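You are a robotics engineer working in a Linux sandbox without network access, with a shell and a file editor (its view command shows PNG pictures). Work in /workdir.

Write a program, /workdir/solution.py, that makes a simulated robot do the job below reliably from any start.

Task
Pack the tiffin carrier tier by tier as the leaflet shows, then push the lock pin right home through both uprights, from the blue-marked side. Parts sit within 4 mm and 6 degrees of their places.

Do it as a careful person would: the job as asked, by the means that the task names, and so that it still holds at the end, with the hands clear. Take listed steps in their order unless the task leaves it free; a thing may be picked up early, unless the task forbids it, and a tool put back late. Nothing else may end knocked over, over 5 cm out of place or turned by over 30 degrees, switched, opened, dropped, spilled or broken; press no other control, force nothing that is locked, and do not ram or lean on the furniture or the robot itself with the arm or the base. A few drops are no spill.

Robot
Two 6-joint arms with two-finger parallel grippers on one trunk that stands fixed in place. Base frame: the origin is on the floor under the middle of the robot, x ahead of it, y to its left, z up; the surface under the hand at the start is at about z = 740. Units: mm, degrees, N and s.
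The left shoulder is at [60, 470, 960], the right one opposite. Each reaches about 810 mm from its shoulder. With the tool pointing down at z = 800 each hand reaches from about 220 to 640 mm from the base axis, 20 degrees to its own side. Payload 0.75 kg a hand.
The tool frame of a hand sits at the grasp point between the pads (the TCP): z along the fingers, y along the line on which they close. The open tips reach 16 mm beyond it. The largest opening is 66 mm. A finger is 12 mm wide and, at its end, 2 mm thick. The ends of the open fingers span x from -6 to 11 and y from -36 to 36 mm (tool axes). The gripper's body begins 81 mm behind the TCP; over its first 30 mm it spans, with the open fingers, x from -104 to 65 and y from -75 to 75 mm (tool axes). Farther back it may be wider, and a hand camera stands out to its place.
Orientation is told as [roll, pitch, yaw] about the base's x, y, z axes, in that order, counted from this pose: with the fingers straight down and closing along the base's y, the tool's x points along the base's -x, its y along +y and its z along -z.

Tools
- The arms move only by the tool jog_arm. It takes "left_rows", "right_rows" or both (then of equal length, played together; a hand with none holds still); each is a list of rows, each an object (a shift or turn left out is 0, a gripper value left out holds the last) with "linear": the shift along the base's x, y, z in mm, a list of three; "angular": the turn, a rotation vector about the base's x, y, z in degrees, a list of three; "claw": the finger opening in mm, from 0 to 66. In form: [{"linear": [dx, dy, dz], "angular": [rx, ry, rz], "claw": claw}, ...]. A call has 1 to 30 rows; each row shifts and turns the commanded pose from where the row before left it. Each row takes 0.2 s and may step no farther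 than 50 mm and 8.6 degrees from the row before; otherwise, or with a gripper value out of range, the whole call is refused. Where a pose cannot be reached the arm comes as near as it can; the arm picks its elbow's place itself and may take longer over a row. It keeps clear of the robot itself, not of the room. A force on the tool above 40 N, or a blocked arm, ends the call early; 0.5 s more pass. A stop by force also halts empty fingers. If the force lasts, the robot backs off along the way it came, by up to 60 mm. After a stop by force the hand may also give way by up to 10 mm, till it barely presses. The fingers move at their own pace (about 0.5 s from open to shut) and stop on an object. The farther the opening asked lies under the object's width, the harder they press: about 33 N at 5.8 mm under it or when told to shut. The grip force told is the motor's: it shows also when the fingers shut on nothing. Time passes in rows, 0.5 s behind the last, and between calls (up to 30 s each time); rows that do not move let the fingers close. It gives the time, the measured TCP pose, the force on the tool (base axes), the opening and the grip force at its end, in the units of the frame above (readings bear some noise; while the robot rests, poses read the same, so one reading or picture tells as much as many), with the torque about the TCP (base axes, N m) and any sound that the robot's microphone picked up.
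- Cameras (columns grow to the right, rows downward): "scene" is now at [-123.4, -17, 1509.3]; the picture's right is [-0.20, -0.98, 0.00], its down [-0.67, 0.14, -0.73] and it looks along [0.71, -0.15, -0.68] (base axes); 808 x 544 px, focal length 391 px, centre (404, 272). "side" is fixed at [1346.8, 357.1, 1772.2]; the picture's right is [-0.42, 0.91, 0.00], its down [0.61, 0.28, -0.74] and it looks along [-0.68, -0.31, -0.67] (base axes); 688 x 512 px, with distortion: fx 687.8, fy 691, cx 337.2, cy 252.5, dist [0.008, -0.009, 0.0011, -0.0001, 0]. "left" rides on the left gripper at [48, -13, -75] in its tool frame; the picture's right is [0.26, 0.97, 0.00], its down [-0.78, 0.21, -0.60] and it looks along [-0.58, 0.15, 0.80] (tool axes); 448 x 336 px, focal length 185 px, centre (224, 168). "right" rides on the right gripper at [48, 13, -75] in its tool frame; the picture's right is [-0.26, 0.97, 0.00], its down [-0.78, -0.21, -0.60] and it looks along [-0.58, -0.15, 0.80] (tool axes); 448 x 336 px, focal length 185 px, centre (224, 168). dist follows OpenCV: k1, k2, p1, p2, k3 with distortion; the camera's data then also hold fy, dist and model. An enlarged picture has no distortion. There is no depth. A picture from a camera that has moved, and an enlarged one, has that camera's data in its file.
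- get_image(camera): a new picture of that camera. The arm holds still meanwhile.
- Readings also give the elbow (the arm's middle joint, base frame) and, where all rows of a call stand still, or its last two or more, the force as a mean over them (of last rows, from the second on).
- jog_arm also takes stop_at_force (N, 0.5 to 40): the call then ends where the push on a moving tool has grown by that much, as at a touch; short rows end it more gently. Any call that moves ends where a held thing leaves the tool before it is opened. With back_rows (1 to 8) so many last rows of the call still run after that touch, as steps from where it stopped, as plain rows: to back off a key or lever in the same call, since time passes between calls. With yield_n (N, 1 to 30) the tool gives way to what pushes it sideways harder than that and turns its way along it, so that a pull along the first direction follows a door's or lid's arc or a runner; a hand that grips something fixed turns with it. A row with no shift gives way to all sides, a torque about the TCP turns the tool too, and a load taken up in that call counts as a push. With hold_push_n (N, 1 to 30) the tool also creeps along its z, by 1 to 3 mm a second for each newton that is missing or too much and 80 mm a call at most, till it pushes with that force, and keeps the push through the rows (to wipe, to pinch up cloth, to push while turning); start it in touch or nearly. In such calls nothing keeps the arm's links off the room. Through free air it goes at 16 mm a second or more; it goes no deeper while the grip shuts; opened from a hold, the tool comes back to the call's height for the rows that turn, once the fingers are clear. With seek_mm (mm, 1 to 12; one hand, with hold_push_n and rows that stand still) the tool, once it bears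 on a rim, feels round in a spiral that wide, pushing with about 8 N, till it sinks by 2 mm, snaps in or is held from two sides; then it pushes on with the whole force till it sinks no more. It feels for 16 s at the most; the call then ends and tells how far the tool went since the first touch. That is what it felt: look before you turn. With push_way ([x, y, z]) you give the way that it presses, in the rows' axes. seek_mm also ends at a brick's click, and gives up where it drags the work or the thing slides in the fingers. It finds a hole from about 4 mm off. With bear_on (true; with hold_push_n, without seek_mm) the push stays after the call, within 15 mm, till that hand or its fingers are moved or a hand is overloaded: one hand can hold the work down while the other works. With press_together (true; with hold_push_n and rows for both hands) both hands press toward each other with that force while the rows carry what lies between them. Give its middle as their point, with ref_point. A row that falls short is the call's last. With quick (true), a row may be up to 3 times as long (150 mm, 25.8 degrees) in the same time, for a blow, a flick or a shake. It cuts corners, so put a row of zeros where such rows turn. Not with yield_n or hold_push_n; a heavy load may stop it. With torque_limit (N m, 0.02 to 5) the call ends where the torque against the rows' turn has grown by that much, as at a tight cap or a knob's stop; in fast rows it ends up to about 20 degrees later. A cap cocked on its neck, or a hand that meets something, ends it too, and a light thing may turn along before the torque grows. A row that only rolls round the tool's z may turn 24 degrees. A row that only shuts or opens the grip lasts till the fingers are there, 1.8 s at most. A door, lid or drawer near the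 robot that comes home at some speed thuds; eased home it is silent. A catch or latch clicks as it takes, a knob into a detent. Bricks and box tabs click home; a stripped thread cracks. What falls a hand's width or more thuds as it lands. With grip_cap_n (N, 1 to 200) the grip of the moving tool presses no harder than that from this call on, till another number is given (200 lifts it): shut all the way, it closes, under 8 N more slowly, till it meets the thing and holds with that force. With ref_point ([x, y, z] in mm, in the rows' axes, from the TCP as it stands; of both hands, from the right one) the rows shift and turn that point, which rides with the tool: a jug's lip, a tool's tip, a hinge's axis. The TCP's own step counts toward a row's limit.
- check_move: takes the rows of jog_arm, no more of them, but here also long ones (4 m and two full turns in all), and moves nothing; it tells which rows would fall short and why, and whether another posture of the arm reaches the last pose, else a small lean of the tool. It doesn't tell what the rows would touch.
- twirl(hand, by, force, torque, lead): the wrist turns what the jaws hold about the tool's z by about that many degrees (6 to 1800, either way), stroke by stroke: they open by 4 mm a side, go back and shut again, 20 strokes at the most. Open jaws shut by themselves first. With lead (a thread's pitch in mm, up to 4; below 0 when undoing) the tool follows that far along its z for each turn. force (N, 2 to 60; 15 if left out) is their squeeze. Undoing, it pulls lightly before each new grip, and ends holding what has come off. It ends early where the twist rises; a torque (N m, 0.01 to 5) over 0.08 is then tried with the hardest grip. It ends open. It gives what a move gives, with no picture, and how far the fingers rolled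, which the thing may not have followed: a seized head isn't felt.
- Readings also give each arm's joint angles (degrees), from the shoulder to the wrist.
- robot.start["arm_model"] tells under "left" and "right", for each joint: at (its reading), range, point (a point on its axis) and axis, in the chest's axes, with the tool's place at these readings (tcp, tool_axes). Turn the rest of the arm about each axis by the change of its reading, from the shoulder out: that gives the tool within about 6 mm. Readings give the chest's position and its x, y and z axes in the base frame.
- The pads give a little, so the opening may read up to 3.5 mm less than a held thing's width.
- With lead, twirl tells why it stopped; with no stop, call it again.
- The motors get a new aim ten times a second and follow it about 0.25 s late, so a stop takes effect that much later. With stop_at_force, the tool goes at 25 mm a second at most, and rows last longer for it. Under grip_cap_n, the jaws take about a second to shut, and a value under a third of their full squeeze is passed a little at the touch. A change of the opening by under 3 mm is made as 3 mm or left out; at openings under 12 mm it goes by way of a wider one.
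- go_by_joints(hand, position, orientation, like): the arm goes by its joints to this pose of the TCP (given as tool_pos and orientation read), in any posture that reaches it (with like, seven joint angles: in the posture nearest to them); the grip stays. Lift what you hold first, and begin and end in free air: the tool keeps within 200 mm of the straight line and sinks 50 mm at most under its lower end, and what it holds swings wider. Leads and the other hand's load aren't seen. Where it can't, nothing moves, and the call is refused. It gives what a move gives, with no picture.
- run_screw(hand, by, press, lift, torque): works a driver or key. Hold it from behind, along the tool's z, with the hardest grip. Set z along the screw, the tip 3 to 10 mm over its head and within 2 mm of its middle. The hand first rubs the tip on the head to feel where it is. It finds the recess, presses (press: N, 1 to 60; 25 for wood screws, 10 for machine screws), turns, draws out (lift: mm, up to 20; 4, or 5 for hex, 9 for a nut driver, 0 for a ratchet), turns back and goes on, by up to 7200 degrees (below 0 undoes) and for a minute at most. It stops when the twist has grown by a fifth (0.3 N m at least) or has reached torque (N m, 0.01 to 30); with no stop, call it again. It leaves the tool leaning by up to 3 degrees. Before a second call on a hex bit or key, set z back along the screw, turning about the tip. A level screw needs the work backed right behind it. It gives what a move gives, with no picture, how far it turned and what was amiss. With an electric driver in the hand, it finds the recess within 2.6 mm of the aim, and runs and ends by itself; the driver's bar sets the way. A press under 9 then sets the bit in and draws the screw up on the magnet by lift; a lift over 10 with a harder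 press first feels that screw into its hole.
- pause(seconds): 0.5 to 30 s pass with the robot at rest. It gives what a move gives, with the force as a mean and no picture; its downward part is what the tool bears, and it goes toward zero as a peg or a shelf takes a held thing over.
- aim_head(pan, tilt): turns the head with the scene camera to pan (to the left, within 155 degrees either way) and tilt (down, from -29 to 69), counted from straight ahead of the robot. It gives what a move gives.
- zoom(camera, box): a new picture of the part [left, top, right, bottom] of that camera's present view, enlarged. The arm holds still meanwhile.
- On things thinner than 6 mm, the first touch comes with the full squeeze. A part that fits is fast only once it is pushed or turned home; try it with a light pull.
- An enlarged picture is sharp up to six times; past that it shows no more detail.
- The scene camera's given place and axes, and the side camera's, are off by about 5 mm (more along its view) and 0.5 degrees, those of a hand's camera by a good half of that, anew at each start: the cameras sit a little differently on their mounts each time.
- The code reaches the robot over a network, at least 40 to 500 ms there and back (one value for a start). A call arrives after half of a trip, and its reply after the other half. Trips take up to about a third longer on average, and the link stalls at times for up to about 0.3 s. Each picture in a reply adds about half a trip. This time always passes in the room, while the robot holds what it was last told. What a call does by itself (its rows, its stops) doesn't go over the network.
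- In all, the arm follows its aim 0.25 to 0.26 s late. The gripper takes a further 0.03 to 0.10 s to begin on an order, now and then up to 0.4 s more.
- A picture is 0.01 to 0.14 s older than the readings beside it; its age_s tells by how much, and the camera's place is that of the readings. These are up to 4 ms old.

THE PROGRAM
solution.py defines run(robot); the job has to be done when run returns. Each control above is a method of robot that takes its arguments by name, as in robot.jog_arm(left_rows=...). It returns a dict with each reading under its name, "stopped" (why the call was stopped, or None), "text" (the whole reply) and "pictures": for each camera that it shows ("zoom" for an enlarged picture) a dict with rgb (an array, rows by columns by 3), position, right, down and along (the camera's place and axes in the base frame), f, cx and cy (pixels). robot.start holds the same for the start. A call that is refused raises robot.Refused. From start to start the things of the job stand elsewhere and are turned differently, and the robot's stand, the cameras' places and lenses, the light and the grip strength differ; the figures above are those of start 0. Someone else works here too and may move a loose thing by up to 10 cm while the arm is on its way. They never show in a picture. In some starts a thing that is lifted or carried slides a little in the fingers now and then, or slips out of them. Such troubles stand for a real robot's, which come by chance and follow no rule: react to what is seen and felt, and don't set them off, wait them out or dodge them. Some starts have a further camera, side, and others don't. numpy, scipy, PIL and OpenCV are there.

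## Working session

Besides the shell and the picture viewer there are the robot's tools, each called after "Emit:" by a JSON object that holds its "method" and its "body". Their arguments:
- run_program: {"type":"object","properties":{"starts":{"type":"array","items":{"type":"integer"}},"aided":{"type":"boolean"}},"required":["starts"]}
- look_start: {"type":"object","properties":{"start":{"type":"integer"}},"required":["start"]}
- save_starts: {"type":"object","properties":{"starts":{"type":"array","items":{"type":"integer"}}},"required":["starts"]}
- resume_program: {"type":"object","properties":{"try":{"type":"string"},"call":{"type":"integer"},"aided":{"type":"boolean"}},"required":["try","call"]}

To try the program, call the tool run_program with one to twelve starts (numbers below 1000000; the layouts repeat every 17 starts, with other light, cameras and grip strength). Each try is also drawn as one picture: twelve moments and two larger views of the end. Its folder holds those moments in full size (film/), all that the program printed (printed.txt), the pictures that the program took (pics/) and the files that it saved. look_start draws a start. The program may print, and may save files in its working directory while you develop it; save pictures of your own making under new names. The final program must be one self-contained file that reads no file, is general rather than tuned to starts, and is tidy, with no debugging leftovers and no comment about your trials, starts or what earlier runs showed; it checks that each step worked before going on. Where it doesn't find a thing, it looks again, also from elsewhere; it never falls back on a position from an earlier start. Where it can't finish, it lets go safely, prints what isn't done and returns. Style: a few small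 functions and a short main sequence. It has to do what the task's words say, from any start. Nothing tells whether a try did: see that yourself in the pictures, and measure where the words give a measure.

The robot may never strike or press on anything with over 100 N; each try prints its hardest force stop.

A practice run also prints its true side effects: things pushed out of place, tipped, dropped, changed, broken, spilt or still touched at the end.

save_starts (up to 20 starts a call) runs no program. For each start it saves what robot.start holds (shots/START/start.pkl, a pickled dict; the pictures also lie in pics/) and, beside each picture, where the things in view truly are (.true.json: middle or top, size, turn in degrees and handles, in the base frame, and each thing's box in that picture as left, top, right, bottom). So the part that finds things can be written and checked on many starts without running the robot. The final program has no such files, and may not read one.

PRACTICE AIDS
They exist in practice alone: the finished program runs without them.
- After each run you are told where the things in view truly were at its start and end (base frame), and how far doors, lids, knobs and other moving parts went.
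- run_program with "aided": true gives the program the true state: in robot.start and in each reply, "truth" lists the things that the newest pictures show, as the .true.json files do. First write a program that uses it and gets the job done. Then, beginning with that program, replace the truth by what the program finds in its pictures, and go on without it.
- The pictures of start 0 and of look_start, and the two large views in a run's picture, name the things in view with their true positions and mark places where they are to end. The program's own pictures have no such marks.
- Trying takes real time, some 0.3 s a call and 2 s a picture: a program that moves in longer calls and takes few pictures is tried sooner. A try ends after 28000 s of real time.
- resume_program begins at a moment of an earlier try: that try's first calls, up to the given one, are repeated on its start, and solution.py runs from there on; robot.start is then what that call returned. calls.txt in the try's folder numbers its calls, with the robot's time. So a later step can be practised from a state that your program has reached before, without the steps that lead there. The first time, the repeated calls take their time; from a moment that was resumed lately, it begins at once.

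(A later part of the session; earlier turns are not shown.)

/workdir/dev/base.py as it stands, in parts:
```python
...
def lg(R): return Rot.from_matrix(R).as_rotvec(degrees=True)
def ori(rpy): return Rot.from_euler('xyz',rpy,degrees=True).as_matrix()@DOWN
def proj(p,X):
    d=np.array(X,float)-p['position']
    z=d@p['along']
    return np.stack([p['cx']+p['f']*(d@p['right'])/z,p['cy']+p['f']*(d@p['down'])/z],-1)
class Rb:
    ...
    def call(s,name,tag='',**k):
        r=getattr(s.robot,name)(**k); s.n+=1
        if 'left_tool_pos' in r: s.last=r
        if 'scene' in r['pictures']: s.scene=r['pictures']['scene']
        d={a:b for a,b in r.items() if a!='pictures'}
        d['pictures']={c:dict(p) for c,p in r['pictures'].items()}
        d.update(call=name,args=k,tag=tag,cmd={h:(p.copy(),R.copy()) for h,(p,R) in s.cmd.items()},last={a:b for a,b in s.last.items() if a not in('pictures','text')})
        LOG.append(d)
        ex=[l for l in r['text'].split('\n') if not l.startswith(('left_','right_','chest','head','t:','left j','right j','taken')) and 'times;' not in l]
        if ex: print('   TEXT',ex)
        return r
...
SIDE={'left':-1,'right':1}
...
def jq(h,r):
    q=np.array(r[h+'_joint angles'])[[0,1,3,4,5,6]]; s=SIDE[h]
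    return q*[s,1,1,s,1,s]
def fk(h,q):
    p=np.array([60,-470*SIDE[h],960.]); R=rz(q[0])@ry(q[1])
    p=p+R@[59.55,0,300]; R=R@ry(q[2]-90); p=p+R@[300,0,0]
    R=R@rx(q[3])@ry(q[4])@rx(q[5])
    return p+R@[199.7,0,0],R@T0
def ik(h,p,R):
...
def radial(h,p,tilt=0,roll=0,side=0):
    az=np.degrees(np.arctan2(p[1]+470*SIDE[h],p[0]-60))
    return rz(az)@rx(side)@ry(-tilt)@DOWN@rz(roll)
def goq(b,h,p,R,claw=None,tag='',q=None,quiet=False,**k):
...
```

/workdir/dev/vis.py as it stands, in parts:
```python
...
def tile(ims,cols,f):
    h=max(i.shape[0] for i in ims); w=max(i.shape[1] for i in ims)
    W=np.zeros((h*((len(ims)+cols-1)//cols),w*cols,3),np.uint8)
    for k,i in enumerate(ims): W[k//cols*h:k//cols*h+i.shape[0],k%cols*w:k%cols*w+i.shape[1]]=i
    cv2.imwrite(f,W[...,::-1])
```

View /workdir/pics/a.png

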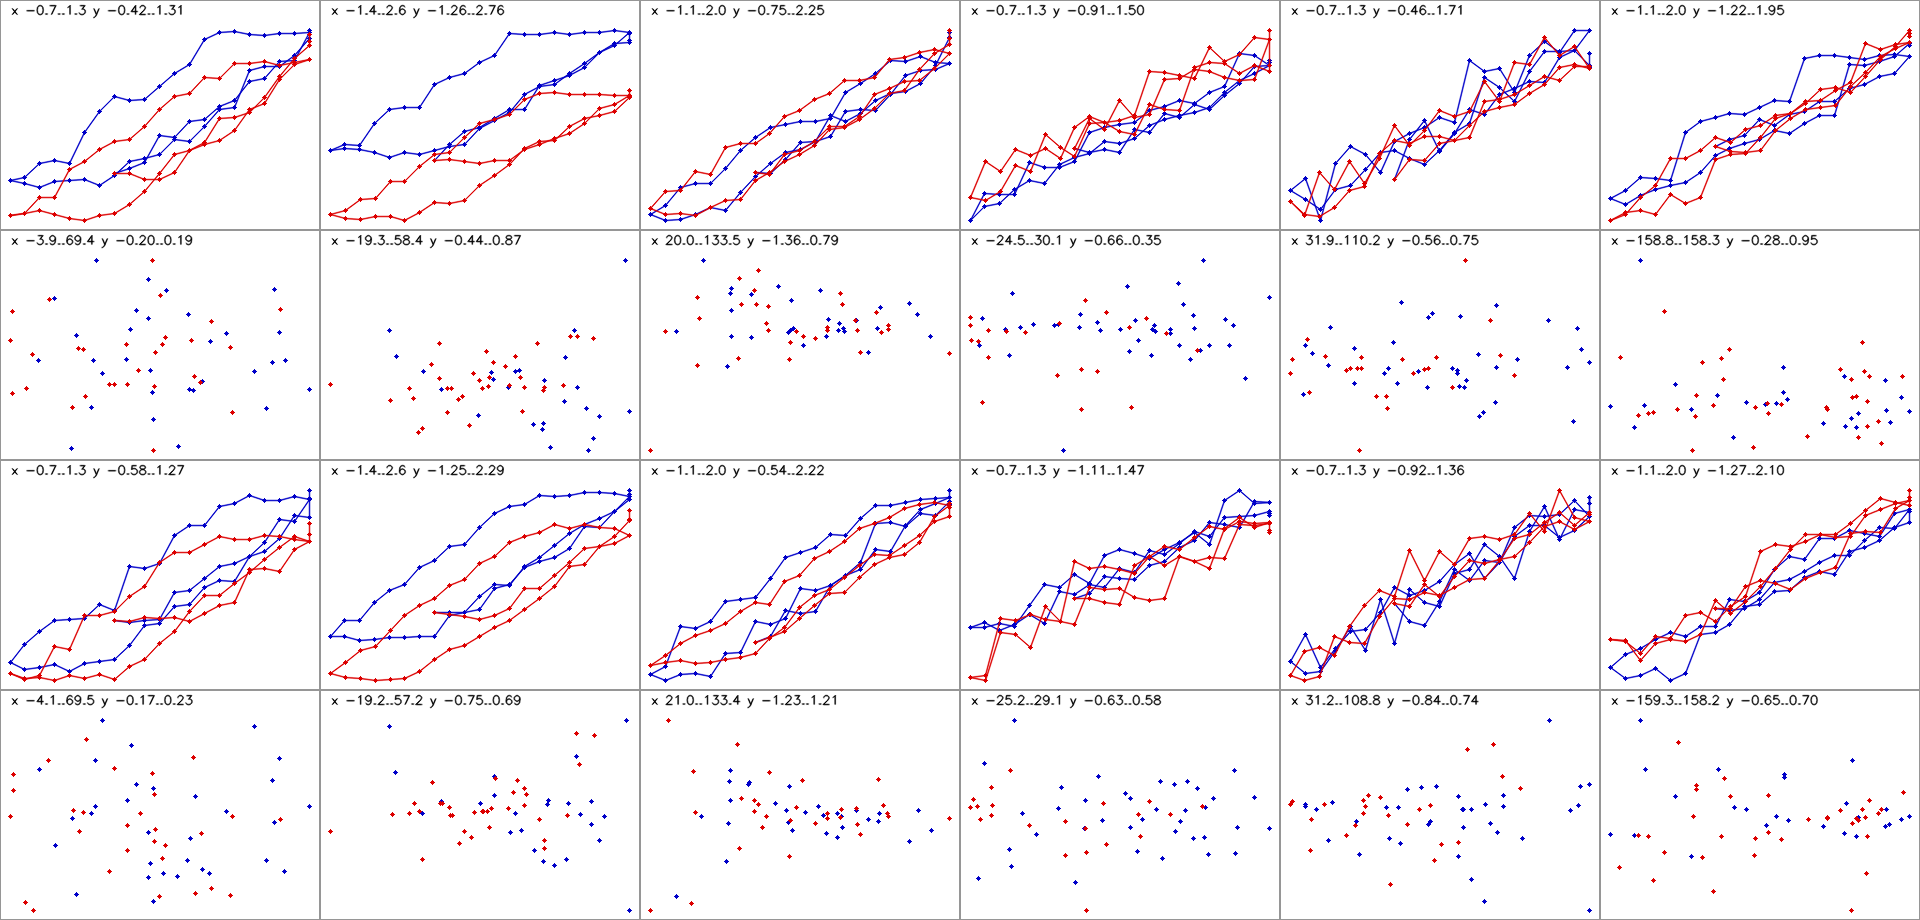

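```bash
cd /workdir && python3 - <<'EOF'
import sys; sys.path.insert(0,'dev')
from base import *
np.set_printoptions(precision=2,suppress=True,linewidth=200)
S,L=pickle.load(open(f'runs/012_start9/log.pkl','rb')); h='right'
sm=[d for d in L if d['tag']=='small']
for d in sm[8:30]+sm[52:56]:
    qc=ik(h,*d['cmd'][h]); p,R=fk(h,jq(h,d))
    print(d['t'],np.array(d[h+'_tool_pos']),np.array(d[h+'_orientation']),jq(h,d),np.array(d['right_elbow']),p-d[h+'_tool_pos'],lg(R@ori(d[h+'_orientation']).T))
print({k:v for k,v in S['pictures']['right'].items() if k!='rgb'})
print(S.keys())
EOF
```

```text
13.0 [ 369.2 -151.1  962.6] [ 3.6 -5.8 24.2] [45.3 14.  90.6  1.4 68.7 20.5] [ 152.1 -377.2 1237. ] [-0.14 -0.12  0.18] [ 0.02  0.02 -0.01]
13.9 [ 367.4 -151.4  960.3] [ 3.4 -5.4 24.2] [45.4 14.2 90.7  1.4 68.9 20.6] [ 151.9 -376.  1235.9] [ 0.28 -0.11  0.31] [0.02 0.1  0.01]
14.8 [ 365.8 -151.9  957.4] [ 3.4 -4.9 24.1] [45.5 14.3 91.1  1.6 68.8 20.7] [ 151.9 -376.  1235.9] [-0.24  0.25  0.32] [0.08 0.07 0.06]
15.6 [ 363.6 -151.7  954.4] [ 3.3 -4.2 24.1] [45.7 14.6 91.2  1.6 69.1 20.9] [ 153.  -374.9 1235. ] [-0.25  0.02  0.38] [-0.03 -0.02  0.07]
16.5 [ 362.8 -151.4  953.2] [ 3.4 -3.9 24. ] [45.7 14.8 91.2  1.8 69.1 21. ] [ 154.1 -374.1 1235.1] [0.08 0.16 0.06] [-0.   -0.05  0.01]
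17.3 [ 360.4 -151.   950.4] [ 3.2 -3.3 24. ] [45.9 15.1 91.3  1.8 69.4 21.2] [ 154.  -373.1 1234.1] [ 0.26 -0.31 -0.05] [-0.07 -0.01  0.03]
18.2 [ 360.1 -150.8  950. ] [ 3.3 -3.2 23.9] [45.9 15.1 91.3  2.  69.4 21.2] [ 154.  -373.1 1234.1] [ 0.09 -0.05  0.37] [ 0.01 -0.    0.07]
19.1 [ 360.4 -150.4  950. ] [ 3.4 -3.4 23.9] [45.9 15.1 91.3  2.  69.2 21.2] [ 154.  -373.1 1234.1] [0.28 0.04 0.42] [-0.02 -0.    0.06]
19.9 [ 361.4 -151.5  950.3] [ 3.  -3.5 24.1] [45.9 15.1 91.3  1.6 69.2 21.2] [ 154.  -373.1 1234.1] [0.21 0.23 0.08] [ 0.04 -0.02 -0.  ]
20.8 [ 361.9 -151.3  950.6] [ 3.  -3.7 24.1] [45.9 15.1 91.3  1.5 69.2 21.2] [ 154.  -373.1 1234.1] [-0.06 -0.2  -0.22] [-0.11  0.09  0.03]
21.7 [ 363.8 -149.7  951.5] [ 3.1 -4.3 24.1] [45.9 15.1 91.1  1.4 68.6 21.2] [ 154.  -373.1 1234.1] [0.43 0.16 0.11] [ 0.06 -0.03  0.03]
22.5 [ 363.6 -149.8  952.5] [ 3.1 -4.2 24.1] [45.9 15.1 91.   1.4 69.  21.2] [ 154.  -373.1 1234.1] [-0.01 -0.37 -0.48] [-0.11  0.09  0.04]
23.4 [ 364.7 -149.7  953.3] [ 3.1 -4.4 24.1] [45.9 15.1 90.8  1.3 68.9 21.2] [ 154.  -373.1 1234.1] [ 0.05  0.25 -0.19] [-0.05 -0.01  0.07]
24.3 [ 367.2 -149.9  955.3] [ 3.1 -4.7 24.6] [45.6 15.1 90.4  1.3 69.  20.5] [ 155.  -372.9 1234. ] [ 0.35  0.   -0.08] [ 0.01 -0.   -0.03]
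25.1 [ 369.9 -148.8  959.5] [ 3.4 -5.9 24.5] [45.5 14.6 90.4  1.2 68.3 20.4] [ 152.9 -375.1 1234.9] [ 0.17 -0.13 -0.14] [0.02 0.04 0.05]
26.0 [ 370.5 -149.6  960.6] [ 3.4 -6.  24.5] [45.4 14.5 90.4  1.1 68.4 20.3] [ 153.1 -376.  1236. ] [ 0.11 -0.34 -0.51] [-0.1   0.06  0.08]
26.9 [ 371.7 -149.9  962.8] [ 3.5 -6.4 24.5] [45.3 14.2 90.3  1.1 68.3 20.2] [ 152.  -376.9 1236. ] [ 0.05 -0.01  0.22] [-0.01  0.02  0.06]
27.7 [ 372.2 -149.8  963.7] [ 3.5 -6.6 24.5] [45.3 14.2 90.2  1.  68.2 20.2] [ 152.  -376.9 1236. ] [ 0.36  0.25 -0.09] [-0.02 -0.01  0.09]
28.6 [ 373.6 -149.7  965.7] [ 3.3 -7.1 24.7] [45.3 14.  90.1  0.6 68.1 20.2] [ 152.1 -377.  1237.1] [ 0.44 -0.2   0.06] [-0.03 -0.03  0.01]
29.5 [ 376.  -149.1  970.8] [ 3.6 -8.1 24.6] [45.2 13.5 89.9  0.6 67.8 20.1] [ 149.9 -379.2 1238.1] [-0.06  0.    0.15] [-0.02  0.04  0.06]
30.3 [ 377.5 -149.7  972.4] [ 3.6 -8.2 24.6] [45.  13.5 89.7  0.6 68.  19.9] [ 150.  -380.1 1238.1] [-0.27 -0.33 -0.44] [-0.08  0.11  0.06]
31.2 [ 379.5 -150.6  974. ] [ 3.6 -8.4 25.1] [44.8 13.4 89.4  0.6 68.  19.2] [ 151.  -380.1 1237.8] [-0.19  0.42  0.45] [ 0.04 -0.08  0.05]
51.5 [ 362.5 -151.6  952.4] [ 3.3 -3.8 23.8] [45.7 14.8 91.3  1.7 69.2 21.2] [ 154.  -374.1 1235.1] [ 0.02 -0.47  0.29] [-0.08 -0.01  0.05]
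52.3 [ 360.3 -151.7  950.1] [ 3.3 -3.5 23.7] [45.8 14.9 91.7  1.9 69.  21.3] [ 154.  -374.1 1235.1] [ 0.3  -0.32 -0.22] [-0.03  0.07  0.09]
56.0 [ 360.  -151.8  949.4] [ 3.3 -3.4 23.7] [45.9 14.9 91.8  2.  69.  21.4] [ 153.9 -373.  1235. ] [-0.53  0.18 -0.04] [0.01 0.12 0.06]
66.6 [ 359.1 -151.8  948.2] [ 3.2 -3.1 23.8] [45.9 15.  91.8  2.  69.1 21.4] [ 154.  -372.8 1233.9] [ 0.11 -0.08  0.38] [ 0.07  0.03 -0.03]
{'position': array([ 315.8, -194.5, 1083.3]), 'right': array([ 0.25,  0.97, -0.02]), 'down': array([ 0.79, -0.2 ,  0.59]), 'along': array([ 0.56, -0.16, -0.81]), 'f': 184.8, 'cx': 224.0, 'cy': 168.0, 'age_s': 0.089}
dict_keys(['stopped', 'text', 't', 'left_tool_pos', 'left_orientation', 'left_force', 'left_wrist_torque', 'left_grip_width', 'left_grasp_force', 'left_joint angles', 'left_elbow', 'right_tool_pos', 'right_orientation', 'right_force', 'right_wrist_torque', 'right_grip_width', 'right_grasp_force', 'right_joint angles', 'right_elbow', 'chest position', 'chest axes', 'head pan, tilt', 'truth', 'pictures', 'arm_model'])
```

```bash
cd /workdir && cat > dev/e7.py <<'EOF'
def main(b,T):
    for h in SIDE:
        p=[330,-470*SIDE[h],1080]; goq(b,h,p,radial(h,p,0,180*0),quiet=True)
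    for h in SIDE:
        p=[400,-400*SIDE[h],1000]; goq(b,h,p,radial(h,p,30,0),quiet=True)
        for w in (66,36,14):
            b.call('jog_arm',**{h+'_rows':[{'claw':w},{},{}]})
            b.call('zoom',camera=h,box=[124,70,324,220],tag='finger')
        goq(b,h,[210,-600*SIDE[h],1100],radial(h,[210,-600*SIDE[h],1100],10),quiet=True)
    b.call('aim_head',pan=0,tilt=50)
    r=b.call('get_image',camera='scene',tag='over')
    for t in r['truth']:
        if 'board' in t['name']: continue
        X=np.array(t['centre'],float); p=r['pictures']['scene']
        size={'tiffin leaflet':260,'tiffin frame':190,'lock pin':150,'chutney pot':90}.get(t['name'],130)
        w=size*p['f']/((X-p['position'])@p['along']); c=proj(p,X)+np.random.randn(2)*2
        box=[max(0,c[0]-w),max(0,c[1]-w*.673),min(808,c[0]+w),min(544,c[1]+w*.673)]
        b.call('zoom',camera='scene',box=[float(v) for v in box],tag=t)
EOF
sed -i "s/if ex: print('   TEXT',ex)/if ex and name!='zoom': print('   TEXT',ex)/" dev/base.py; cat dev/base.py dev/e7.py > solution.py; df -h . | tail -1
```

```text
/dev/vda        252G  2.2G   80G   3% /
```

Emit:
{"method": "run_program", "body": {"starts": [17,18,19,20,21,22,23,24,25], "aided": true}}

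```text
start 17: the program ran to its end; ended at 28 s after 34 calls; force stops 0; side effects: none; picture: runs/013_start17/film.png
truly, at the start (base frame, mm): tiffin frame middle [528.0, -103.0, 829.0], turned -121.0 degrees; green tier middle [397.0, 119.0, 773.0], turned 47.0 degrees; rice box middle [398.0, -572.0, 757.0], turned -169.0 degrees; rice box middle [584.0, -439.0, 766.0], turned -90.0 degrees; yellow tier middle [392.0, 264.0, 773.0], turned -43.0 degrees; chutney pot middle [352.0, -58.0, 757.0], turned 2.0 degrees; chutney pot middle [429.0, -345.0, 766.0], turned 84.0 degrees; chutney pot middle [427.0, -406.0, 766.0], turned -90.0 degrees; chutney pot middle [354.0, -163.0, 757.0], turned -118.0 degrees; red tier middle [538.0, 269.0, 773.0], turned 47.0 degrees; curry box middle [548.0, -328.0, 766.0], turned 169.0 degrees; curry box middle [504.0, -439.0, 766.0], turned -90.0 degrees; tiffin lid middle [609.0, 77.0, 762.0], turned -172.0 degrees; lock pin middle [363.0, -372.0, 761.0], turned 93.0 degrees; pot board middle [475.0, -370.0, 750.0], turned -90.0 degrees; tier board middle [468.0, 194.0, 744.0], turned -88.0 degrees
truly, at the end (base frame, mm): tiffin frame middle [528.0, -103.0, 829.0], turned -121.0 degrees; green tier middle [397.0, 119.0, 773.0], turned 47.0 degrees; rice box middle [398.0, -572.0, 757.0], turned -169.0 degrees; rice box middle [584.0, -439.0, 766.0], turned -90.0 degrees; yellow tier middle [392.0, 264.0, 773.0], turned -43.0 degrees; chutney pot middle [352.0, -58.0, 757.0], turned 2.0 degrees; chutney pot middle [429.0, -345.0, 766.0], turned 84.0 degrees; chutney pot middle [427.0, -406.0, 766.0], turned -90.0 degrees; chutney pot middle [354.0, -163.0, 757.0], turned -118.0 degrees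; red tier middle [538.0, 269.0, 773.0], turned 47.0 degrees; curry box middle [548.0, -328.0, 766.0], turned 169.0 degrees; curry box middle [504.0, -439.0, 766.0], turned -90.0 degrees; tiffin lid middle [609.0, 77.0, 762.0], turned -172.0 degrees; lock pin middle [363.0, -372.0, 761.0], turned 93.0 degrees

start 18: the program ran to its end; ended at 36 s after 34 calls; force stops 0; side effects: none; picture: runs/013_start18/film.png
truly, at the start (base frame, mm): tiffin frame middle [535.0, 14.0, 829.0], turned -37.0 degrees; green tier middle [461.0, 228.0, 773.0], turned 48.0 degrees; rice box middle [667.0, -165.0, 766.0], turned 72.0 degrees; rice box middle [675.0, -396.0, 764.0], turned -34.0 degrees; yellow tier middle [455.0, 373.0, 773.0], turned -42.0 degrees; chutney pot middle [526.0, -484.0, 757.0], turned -173.0 degrees; chutney pot middle [477.0, -234.0, 766.0], turned -90.0 degrees; chutney pot middle [477.0, -306.0, 766.0], turned -90.0 degrees; chutney pot middle [677.0, -289.0, 763.0], turned 92.0 degrees; red tier middle [600.0, 380.0, 773.0], turned 48.0 degrees; curry box middle [554.0, -201.0, 766.0], turned -90.0 degrees; curry box middle [554.0, -339.0, 766.0], turned -90.0 degrees; tiffin lid middle [607.0, 234.0, 762.0], turned -87.0 degrees; lock pin middle [413.0, -272.0, 761.0], turned 91.0 degrees; tier board middle [531.0, 304.0, 744.0], turned -87.0 degrees
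truly, at the end (base frame, mm): tiffin frame middle [535.0, 14.0, 829.0], turned -37.0 degrees; green tier middle [461.0, 228.0, 773.0], turned 48.0 degrees; rice box middle [667.0, -165.0, 766.0], turned 72.0 degrees; rice box middle [675.0, -396.0, 764.0], turned -34.0 degrees; yellow tier middle [455.0, 373.0, 773.0], turned -42.0 degrees; chutney pot middle [526.0, -484.0, 757.0], turned -173.0 degrees; chutney pot middle [477.0, -234.0, 766.0], turned -90.0 degrees; chutney pot middle [477.0, -306.0, 766.0], turned -90.0 degrees; chutney pot middle [677.0, -289.0, 763.0], turned 92.0 degrees; red tier middle [600.0, 380.0, 773.0], turned 48.0 degrees; curry box middle [554.0, -201.0, 766.0], turned -90.0 degrees; curry box middle [554.0, -339.0, 766.0], turned -90.0 degrees; tiffin lid middle [607.0, 234.0, 762.0], turned -87.0 degrees; lock pin middle [413.0, -272.0, 761.0], turned 91.0 degrees

start 19: the program ran to its end; ended at 27 s after 34 calls; force stops 0; side effects: none; picture: runs/013_start19/film.png
truly, at the start (base frame, mm): tiffin frame middle [487.0, -76.0, 829.0], turned -170.0 degrees; green tier middle [419.0, 157.0, 773.0], turned 161.0 degrees; rice box middle [580.0, -254.0, 766.0], turned -87.0 degrees; rice box middle [651.0, -510.0, 757.0], turned 26.0 degrees; yellow tier middle [397.0, 417.0, 770.0], turned 0.0 degrees; chutney pot middle [349.0, -90.0, 757.0], turned -45.0 degrees; chutney pot middle [425.0, -297.0, 766.0], turned -87.0 degrees; chutney pot middle [429.0, -368.0, 766.0], turned -87.0 degrees; chutney pot middle [623.0, -147.0, 757.0], turned 97.0 degrees; red tier middle [624.0, 279.0, 772.0], turned 173.0 degrees; curry box middle [500.0, -259.0, 766.0], turned -87.0 degrees; curry box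 middle [395.0, -506.0, 761.0], turned -155.0 degrees; tiffin lid middle [590.0, 140.0, 762.0], turned -90.0 degrees; lock pin middle [363.0, -338.0, 761.0], turned 95.0 degrees; tier board middle [471.0, 234.0, 744.0], turned -97.0 degrees; pot board middle [475.0, -330.0, 750.0], turned -87.0 degrees
truly, at the end (base frame, mm): tiffin frame middle [487.0, -76.0, 829.0], turned -170.0 degrees; green tier middle [419.0, 157.0, 773.0], turned 161.0 degrees; rice box middle [580.0, -254.0, 766.0], turned -87.0 degrees; rice box middle [651.0, -510.0, 757.0], turned 26.0 degrees; yellow tier middle [397.0, 417.0, 770.0], turned 0.0 degrees; chutney pot middle [349.0, -90.0, 757.0], turned -45.0 degrees; chutney pot middle [425.0, -297.0, 766.0], turned -87.0 degrees; chutney pot middle [429.0, -368.0, 766.0], turned -87.0 degrees; chutney pot middle [623.0, -147.0, 757.0], turned 97.0 degrees; red tier middle [624.0, 279.0, 772.0], turned 173.0 degrees; curry box middle [500.0, -259.0, 766.0], turned -87.0 degrees; curry box middle [395.0, -506.0, 761.0], turned -155.0 degrees; tiffin lid middle [590.0, 140.0, 762.0], turned -90.0 degrees; lock pin middle [363.0, -338.0, 761.0], turned 95.0 degrees

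start 20: the program ran to its end; ended at 23 s after 34 calls; force stops 0; side effects: none; picture: runs/013_start20/film.png
truly, at the start (base frame, mm): tiffin frame middle [490.0, -77.0, 829.0], turned 11.0 degrees; green tier middle [452.0, 177.0, 773.0], turned 47.0 degrees; rice box middle [634.0, -54.0, 757.0], turned 85.0 degrees; rice box middle [655.0, -413.0, 762.0], turned -174.0 degrees; yellow tier middle [446.0, 323.0, 773.0], turned -43.0 degrees; chutney pot middle [631.0, -324.0, 762.0], turned -22.0 degrees; chutney pot middle [427.0, -284.0, 766.0], turned -90.0 degrees; chutney pot middle [440.0, -344.0, 766.0], turned -2.0 degrees; chutney pot middle [665.0, -219.0, 757.0], turned 62.0 degrees; red tier middle [592.0, 329.0, 773.0], turned 47.0 degrees; curry box middle [504.0, -251.0, 766.0], turned -90.0 degrees; curry box middle [464.0, -516.0, 757.0], turned -28.0 degrees; tiffin lid middle [598.0, 182.0, 762.0], turned -88.0 degrees; lock pin middle [363.0, -322.0, 761.0], turned 91.0 degrees; pot board middle [475.0, -320.0, 750.0], turned -90.0 degrees; tier board middle [522.0, 253.0, 744.0], turned -88.0 degrees
truly, at the end (base frame, mm): tiffin frame middle [490.0, -77.0, 829.0], turned 11.0 degrees; green tier middle [452.0, 177.0, 773.0], turned 47.0 degrees; rice box middle [634.0, -54.0, 757.0], turned 85.0 degrees; rice box middle [655.0, -413.0, 762.0], turned -174.0 degrees; yellow tier middle [446.0, 323.0, 773.0], turned -43.0 degrees; chutney pot middle [631.0, -324.0, 762.0], turned -22.0 degrees; chutney pot middle [427.0, -284.0, 766.0], turned -90.0 degrees; chutney pot middle [440.0, -344.0, 766.0], turned -2.0 degrees; chutney pot middle [665.0, -219.0, 757.0], turned 62.0 degrees; red tier middle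 [592.0, 329.0, 773.0], turned 47.0 degrees; curry box middle [504.0, -251.0, 766.0], turned -90.0 degrees; curry box middle [464.0, -516.0, 757.0], turned -28.0 degrees; tiffin lid middle [598.0, 182.0, 762.0], turned -88.0 degrees; lock pin middle [363.0, -322.0, 761.0], turned 91.0 degrees

start 21: the program ran to its end; ended at 23 s after 34 calls; force stops 0; side effects: none; picture: runs/013_start21/film.png
truly, at the start (base frame, mm): tiffin frame middle [405.0, 74.0, 829.0], turned -103.0 degrees; green tier middle [304.0, 262.0, 772.0], turned -85.0 degrees; rice box middle [581.0, 95.0, 757.0], turned 94.0 degrees; rice box middle [531.0, -347.0, 761.0], turned -123.0 degrees; yellow tier middle [352.0, 483.0, 773.0], turned -45.0 degrees; chutney pot middle [283.0, 15.0, 757.0], turned -102.0 degrees; chutney pot middle [367.0, -111.0, 766.0], turned -137.0 degrees; chutney pot middle [399.0, -209.0, 766.0], turned 36.0 degrees; chutney pot middle [666.0, -265.0, 757.0], turned 12.0 degrees; red tier middle [498.0, 483.0, 773.0], turned 45.0 degrees; curry box middle [454.0, -101.0, 766.0], turned -90.0 degrees; curry box middle [370.0, -391.0, 757.0], turned -166.0 degrees; tiffin lid middle [498.0, 337.0, 762.0], turned -90.0 degrees; lock pin middle [313.0, -172.0, 761.0], turned 92.0 degrees; pot board middle [425.0, -170.0, 750.0], turned -90.0 degrees; tier board middle [425.0, 410.0, 744.0], turned -90.0 degrees
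truly, at the end (base frame, mm): tiffin frame middle [405.0, 74.0, 829.0], turned -103.0 degrees; green tier middle [304.0, 262.0, 772.0], turned -85.0 degrees; rice box middle [581.0, 95.0, 757.0], turned 94.0 degrees; rice box middle [531.0, -347.0, 761.0], turned -123.0 degrees; yellow tier middle [352.0, 483.0, 773.0], turned -45.0 degrees; chutney pot middle [283.0, 15.0, 757.0], turned -102.0 degrees; chutney pot middle [367.0, -111.0, 766.0], turned -137.0 degrees; chutney pot middle [399.0, -209.0, 766.0], turned 36.0 degrees; chutney pot middle [666.0, -265.0, 757.0], turned 12.0 degrees; red tier middle [498.0, 483.0, 773.0], turned 45.0 degrees; curry box middle [454.0, -101.0, 766.0], turned -90.0 degrees; curry box middle [370.0, -391.0, 757.0], turned -166.0 degrees; tiffin lid middle [498.0, 337.0, 762.0], turned -90.0 degrees; lock pin middle [313.0, -172.0, 761.0], turned 92.0 degrees

start 22: the program ran to its end; ended at 33 s after 34 calls; force stops 0; side effects: none; picture: runs/013_start22/film.png
truly, at the start (base frame, mm): tiffin frame middle [457.0, 74.0, 829.0], turned -19.0 degrees; green tier middle [360.0, 295.0, 773.0], turned 42.0 degrees; rice box middle [623.0, 106.0, 757.0], turned -74.0 degrees; rice box middle [689.0, -343.0, 757.0], turned 141.0 degrees; yellow tier middle [368.0, 440.0, 773.0], turned -48.0 degrees; chutney pot middle [316.0, -75.0, 757.0], turned -37.0 degrees; chutney pot middle [435.0, -169.0, 766.0], turned -88.0 degrees; chutney pot middle [437.0, -240.0, 766.0], turned -88.0 degrees; chutney pot middle [490.0, -448.0, 757.0], turned 171.0 degrees; red tier middle [514.0, 432.0, 773.0], turned 42.0 degrees; curry box middle [512.0, -133.0, 766.0], turned -89.0 degrees; curry box middle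 [528.0, -327.0, 766.0], turned 66.0 degrees; tiffin lid middle [506.0, 286.0, 762.0], turned -93.0 degrees; lock pin middle [372.0, -208.0, 761.0], turned 94.0 degrees; pot board middle [484.0, -203.0, 750.0], turned -88.0 degrees; tier board middle [437.0, 363.0, 744.0], turned -93.0 degrees
truly, at the end (base frame, mm): tiffin frame middle [457.0, 74.0, 829.0], turned -19.0 degrees; green tier middle [360.0, 295.0, 773.0], turned 42.0 degrees; rice box middle [623.0, 106.0, 757.0], turned -74.0 degrees; rice box middle [689.0, -343.0, 757.0], turned 141.0 degrees; yellow tier middle [368.0, 440.0, 773.0], turned -48.0 degrees; chutney pot middle [316.0, -75.0, 757.0], turned -37.0 degrees; chutney pot middle [435.0, -169.0, 766.0], turned -88.0 degrees; chutney pot middle [437.0, -240.0, 766.0], turned -88.0 degrees; chutney pot middle [490.0, -448.0, 757.0], turned 171.0 degrees; red tier middle [514.0, 432.0, 773.0], turned 42.0 degrees; curry box middle [512.0, -133.0, 766.0], turned -89.0 degrees; curry box middle [528.0, -327.0, 766.0], turned 66.0 degrees; tiffin lid middle [506.0, 286.0, 762.0], turned -93.0 degrees; lock pin middle [372.0, -208.0, 761.0], turned 94.0 degrees

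start 23: the program ran to its end; ended at 40 s after 34 calls; force stops 0; side effects: none; picture: runs/013_start23/film.png
truly, at the start (base frame, mm): tiffin frame middle [512.0, 31.0, 829.0], turned 62.0 degrees; green tier middle [347.0, 286.0, 773.0], turned 42.0 degrees; rice box middle [534.0, -151.0, 766.0], turned -90.0 degrees; rice box middle [636.0, -326.0, 757.0], turned 0.0 degrees; yellow tier middle [355.0, 432.0, 773.0], turned -48.0 degrees; chutney pot middle [346.0, -70.0, 762.0], turned 166.0 degrees; chutney pot middle [377.0, -184.0, 766.0], turned -90.0 degrees; chutney pot middle [377.0, -256.0, 766.0], turned -90.0 degrees; chutney pot middle [403.0, -426.0, 757.0], turned 97.0 degrees; red tier middle [501.0, 423.0, 773.0], turned 42.0 degrees; curry box middle [454.0, -151.0, 766.0], turned -90.0 degrees; curry box middle [508.0, -393.0, 763.0], turned 84.0 degrees; tiffin lid middle [542.0, 215.0, 762.0], turned -107.0 degrees; lock pin middle [313.0, -222.0, 761.0], turned 93.0 degrees; pot board middle [425.0, -220.0, 750.0], turned -90.0 degrees; tier board middle [424.0, 354.0, 744.0], turned -93.0 degrees
truly, at the end (base frame, mm): tiffin frame middle [512.0, 31.0, 829.0], turned 62.0 degrees; green tier middle [347.0, 286.0, 773.0], turned 42.0 degrees; rice box middle [534.0, -151.0, 766.0], turned -90.0 degrees; rice box middle [636.0, -326.0, 757.0], turned 0.0 degrees; yellow tier middle [355.0, 432.0, 773.0], turned -48.0 degrees; chutney pot middle [346.0, -70.0, 762.0], turned 166.0 degrees; chutney pot middle [377.0, -184.0, 766.0], turned -90.0 degrees; chutney pot middle [377.0, -256.0, 766.0], turned -90.0 degrees; chutney pot middle [403.0, -426.0, 757.0], turned 97.0 degrees; red tier middle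 [501.0, 423.0, 773.0], turned 42.0 degrees; curry box middle [454.0, -151.0, 766.0], turned -90.0 degrees; curry box middle [508.0, -393.0, 763.0], turned 84.0 degrees; tiffin lid middle [542.0, 215.0, 762.0], turned -107.0 degrees; lock pin middle [313.0, -222.0, 761.0], turned 93.0 degrees

start 24: the program ran to its end; ended at 23 s after 34 calls; force stops 0; side effects: none; picture: runs/013_start24/film.png
truly, at the start (base frame, mm): tiffin frame middle [547.0, -54.0, 829.0], turned 81.0 degrees; green tier middle [402.0, 187.0, 773.0], turned 45.0 degrees; rice box middle [632.0, -288.0, 764.0], turned -4.0 degrees; rice box middle [597.0, -379.0, 766.0], turned -25.0 degrees; yellow tier middle [402.0, 333.0, 773.0], turned -45.0 degrees; chutney pot middle [602.0, -176.0, 764.0], turned -120.0 degrees; chutney pot middle [427.0, -284.0, 766.0], turned -90.0 degrees; chutney pot middle [471.0, -351.0, 766.0], turned -155.0 degrees; chutney pot middle [377.0, -503.0, 757.0], turned 81.0 degrees; red tier middle [548.0, 333.0, 773.0], turned 45.0 degrees; curry box middle [504.0, -251.0, 766.0], turned -90.0 degrees; curry box middle [493.0, -502.0, 762.0], turned -87.0 degrees; tiffin lid middle [548.0, 187.0, 762.0], turned -90.0 degrees; lock pin middle [363.0, -322.0, 761.0], turned 87.0 degrees; pot board middle [475.0, -320.0, 750.0], turned -90.0 degrees; tier board middle [475.0, 260.0, 744.0], turned -90.0 degrees
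truly, at the end (base frame, mm): tiffin frame middle [547.0, -54.0, 829.0], turned 81.0 degrees; green tier middle [402.0, 187.0, 773.0], turned 45.0 degrees; rice box middle [632.0, -288.0, 764.0], turned -4.0 degrees; rice box middle [597.0, -379.0, 766.0], turned -25.0 degrees; yellow tier middle [402.0, 333.0, 773.0], turned -45.0 degrees; chutney pot middle [602.0, -176.0, 764.0], turned -120.0 degrees; chutney pot middle [427.0, -284.0, 766.0], turned -90.0 degrees; chutney pot middle [471.0, -351.0, 766.0], turned -155.0 degrees; chutney pot middle [377.0, -503.0, 757.0], turned 81.0 degrees; red tier middle [548.0, 333.0, 773.0], turned 45.0 degrees; curry box middle [504.0, -251.0, 766.0], turned -90.0 degrees; curry box middle [493.0, -502.0, 762.0], turned -87.0 degrees; tiffin lid middle [548.0, 187.0, 762.0], turned -90.0 degrees; lock pin middle [363.0, -322.0, 761.0], turned 87.0 degrees

start 25: the program ran to its end; ended at 24 s after 34 calls; force stops 0; side effects: none; picture: runs/013_start25/film.png
truly, at the start (base frame, mm): tiffin frame middle [552.0, 31.0, 829.0], turned 98.0 degrees; green tier middle [393.0, 276.0, 773.0], turned 47.0 degrees; rice box middle [379.0, 33.0, 757.0], turned 50.0 degrees; rice box middle [608.0, -312.0, 766.0], turned -56.0 degrees; yellow tier middle [387.0, 422.0, 773.0], turned -43.0 degrees; chutney pot middle [298.0, -249.0, 757.0], turned -2.0 degrees; chutney pot middle [427.0, -184.0, 766.0], turned -90.0 degrees; chutney pot middle [465.0, -261.0, 766.0], turned -62.0 degrees; chutney pot middle [421.0, -418.0, 757.0], turned 4.0 degrees; red tier middle [533.0, 429.0, 773.0], turned 47.0 degrees; curry box middle [504.0, -151.0, 766.0], turned -90.0 degrees; curry box middle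 [532.0, -424.0, 757.0], turned 167.0 degrees; tiffin lid middle [539.0, 282.0, 762.0], turned -88.0 degrees; lock pin middle [363.0, -222.0, 761.0], turned 91.0 degrees; tier board middle [463.0, 353.0, 744.0], turned -88.0 degrees; pot board middle [475.0, -220.0, 750.0], turned -90.0 degrees
truly, at the end (base frame, mm): tiffin frame middle [552.0, 31.0, 829.0], turned 98.0 degrees; green tier middle [393.0, 276.0, 773.0], turned 47.0 degrees; rice box middle [379.0, 33.0, 757.0], turned 50.0 degrees; rice box middle [608.0, -312.0, 766.0], turned -56.0 degrees; yellow tier middle [387.0, 422.0, 773.0], turned -43.0 degrees; chutney pot middle [298.0, -249.0, 757.0], turned -2.0 degrees; chutney pot middle [427.0, -184.0, 766.0], turned -90.0 degrees; chutney pot middle [465.0, -261.0, 766.0], turned -62.0 degrees; chutney pot middle [421.0, -418.0, 757.0], turned 4.0 degrees; red tier middle [533.0, 429.0, 773.0], turned 47.0 degrees; curry box middle [504.0, -151.0, 766.0], turned -90.0 degrees; curry box middle [532.0, -424.0, 757.0], turned 167.0 degrees; tiffin lid middle [539.0, 282.0, 762.0], turned -88.0 degrees; lock pin middle [363.0, -222.0, 761.0], turned 91.0 degrees
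```

```bash
cd /workdir && cat > dev/m1.py <<'EOF'
import sys; sys.path.insert(0,'dev')
from vis import *
O=[];Lf=[];F=[]
for s in range(17,26):
    S,L=pickle.load(open(f'runs/013_start{s}/log.pkl','rb'))
    for d in L:
        if d['tag']=='over': O.append(d['pictures']['scene']['rgb'][90:430,90:720])
        if isinstance(d['tag'],dict) and 'leaf' in d['tag']['name']: Lf.append(cv2.resize(d['pictures']['zoom']['rgb'],None,fx=.6,fy=.6,interpolation=cv2.INTER_AREA)); print(d['tag'])
        if d['tag']=='finger' and s<19: F.append(d['pictures']['zoom']['rgb'])
tile(O,3,'pics/a.png'); tile(Lf,3,'pics/b.png'); tile(F,3,'pics/c.png')
EOF
python3 dev/m1.py
```

```text
Traceback (most recent call last):
  File "/workdir/dev/m1.py", line 10, in <module>
    tile(O,3,'pics/a.png'); tile(Lf,3,'pics/b.png'); tile(F,3,'pics/c.png')
                            ~~~~^^^^^^^^^^^^^^^^^^^
  File "/workdir/dev/vis.py", line 185, in tile
    h=max(i.shape[0] for i in ims); w=max(i.shape[1] for i in ims)
ValueError: max() iterable argument is empty
```

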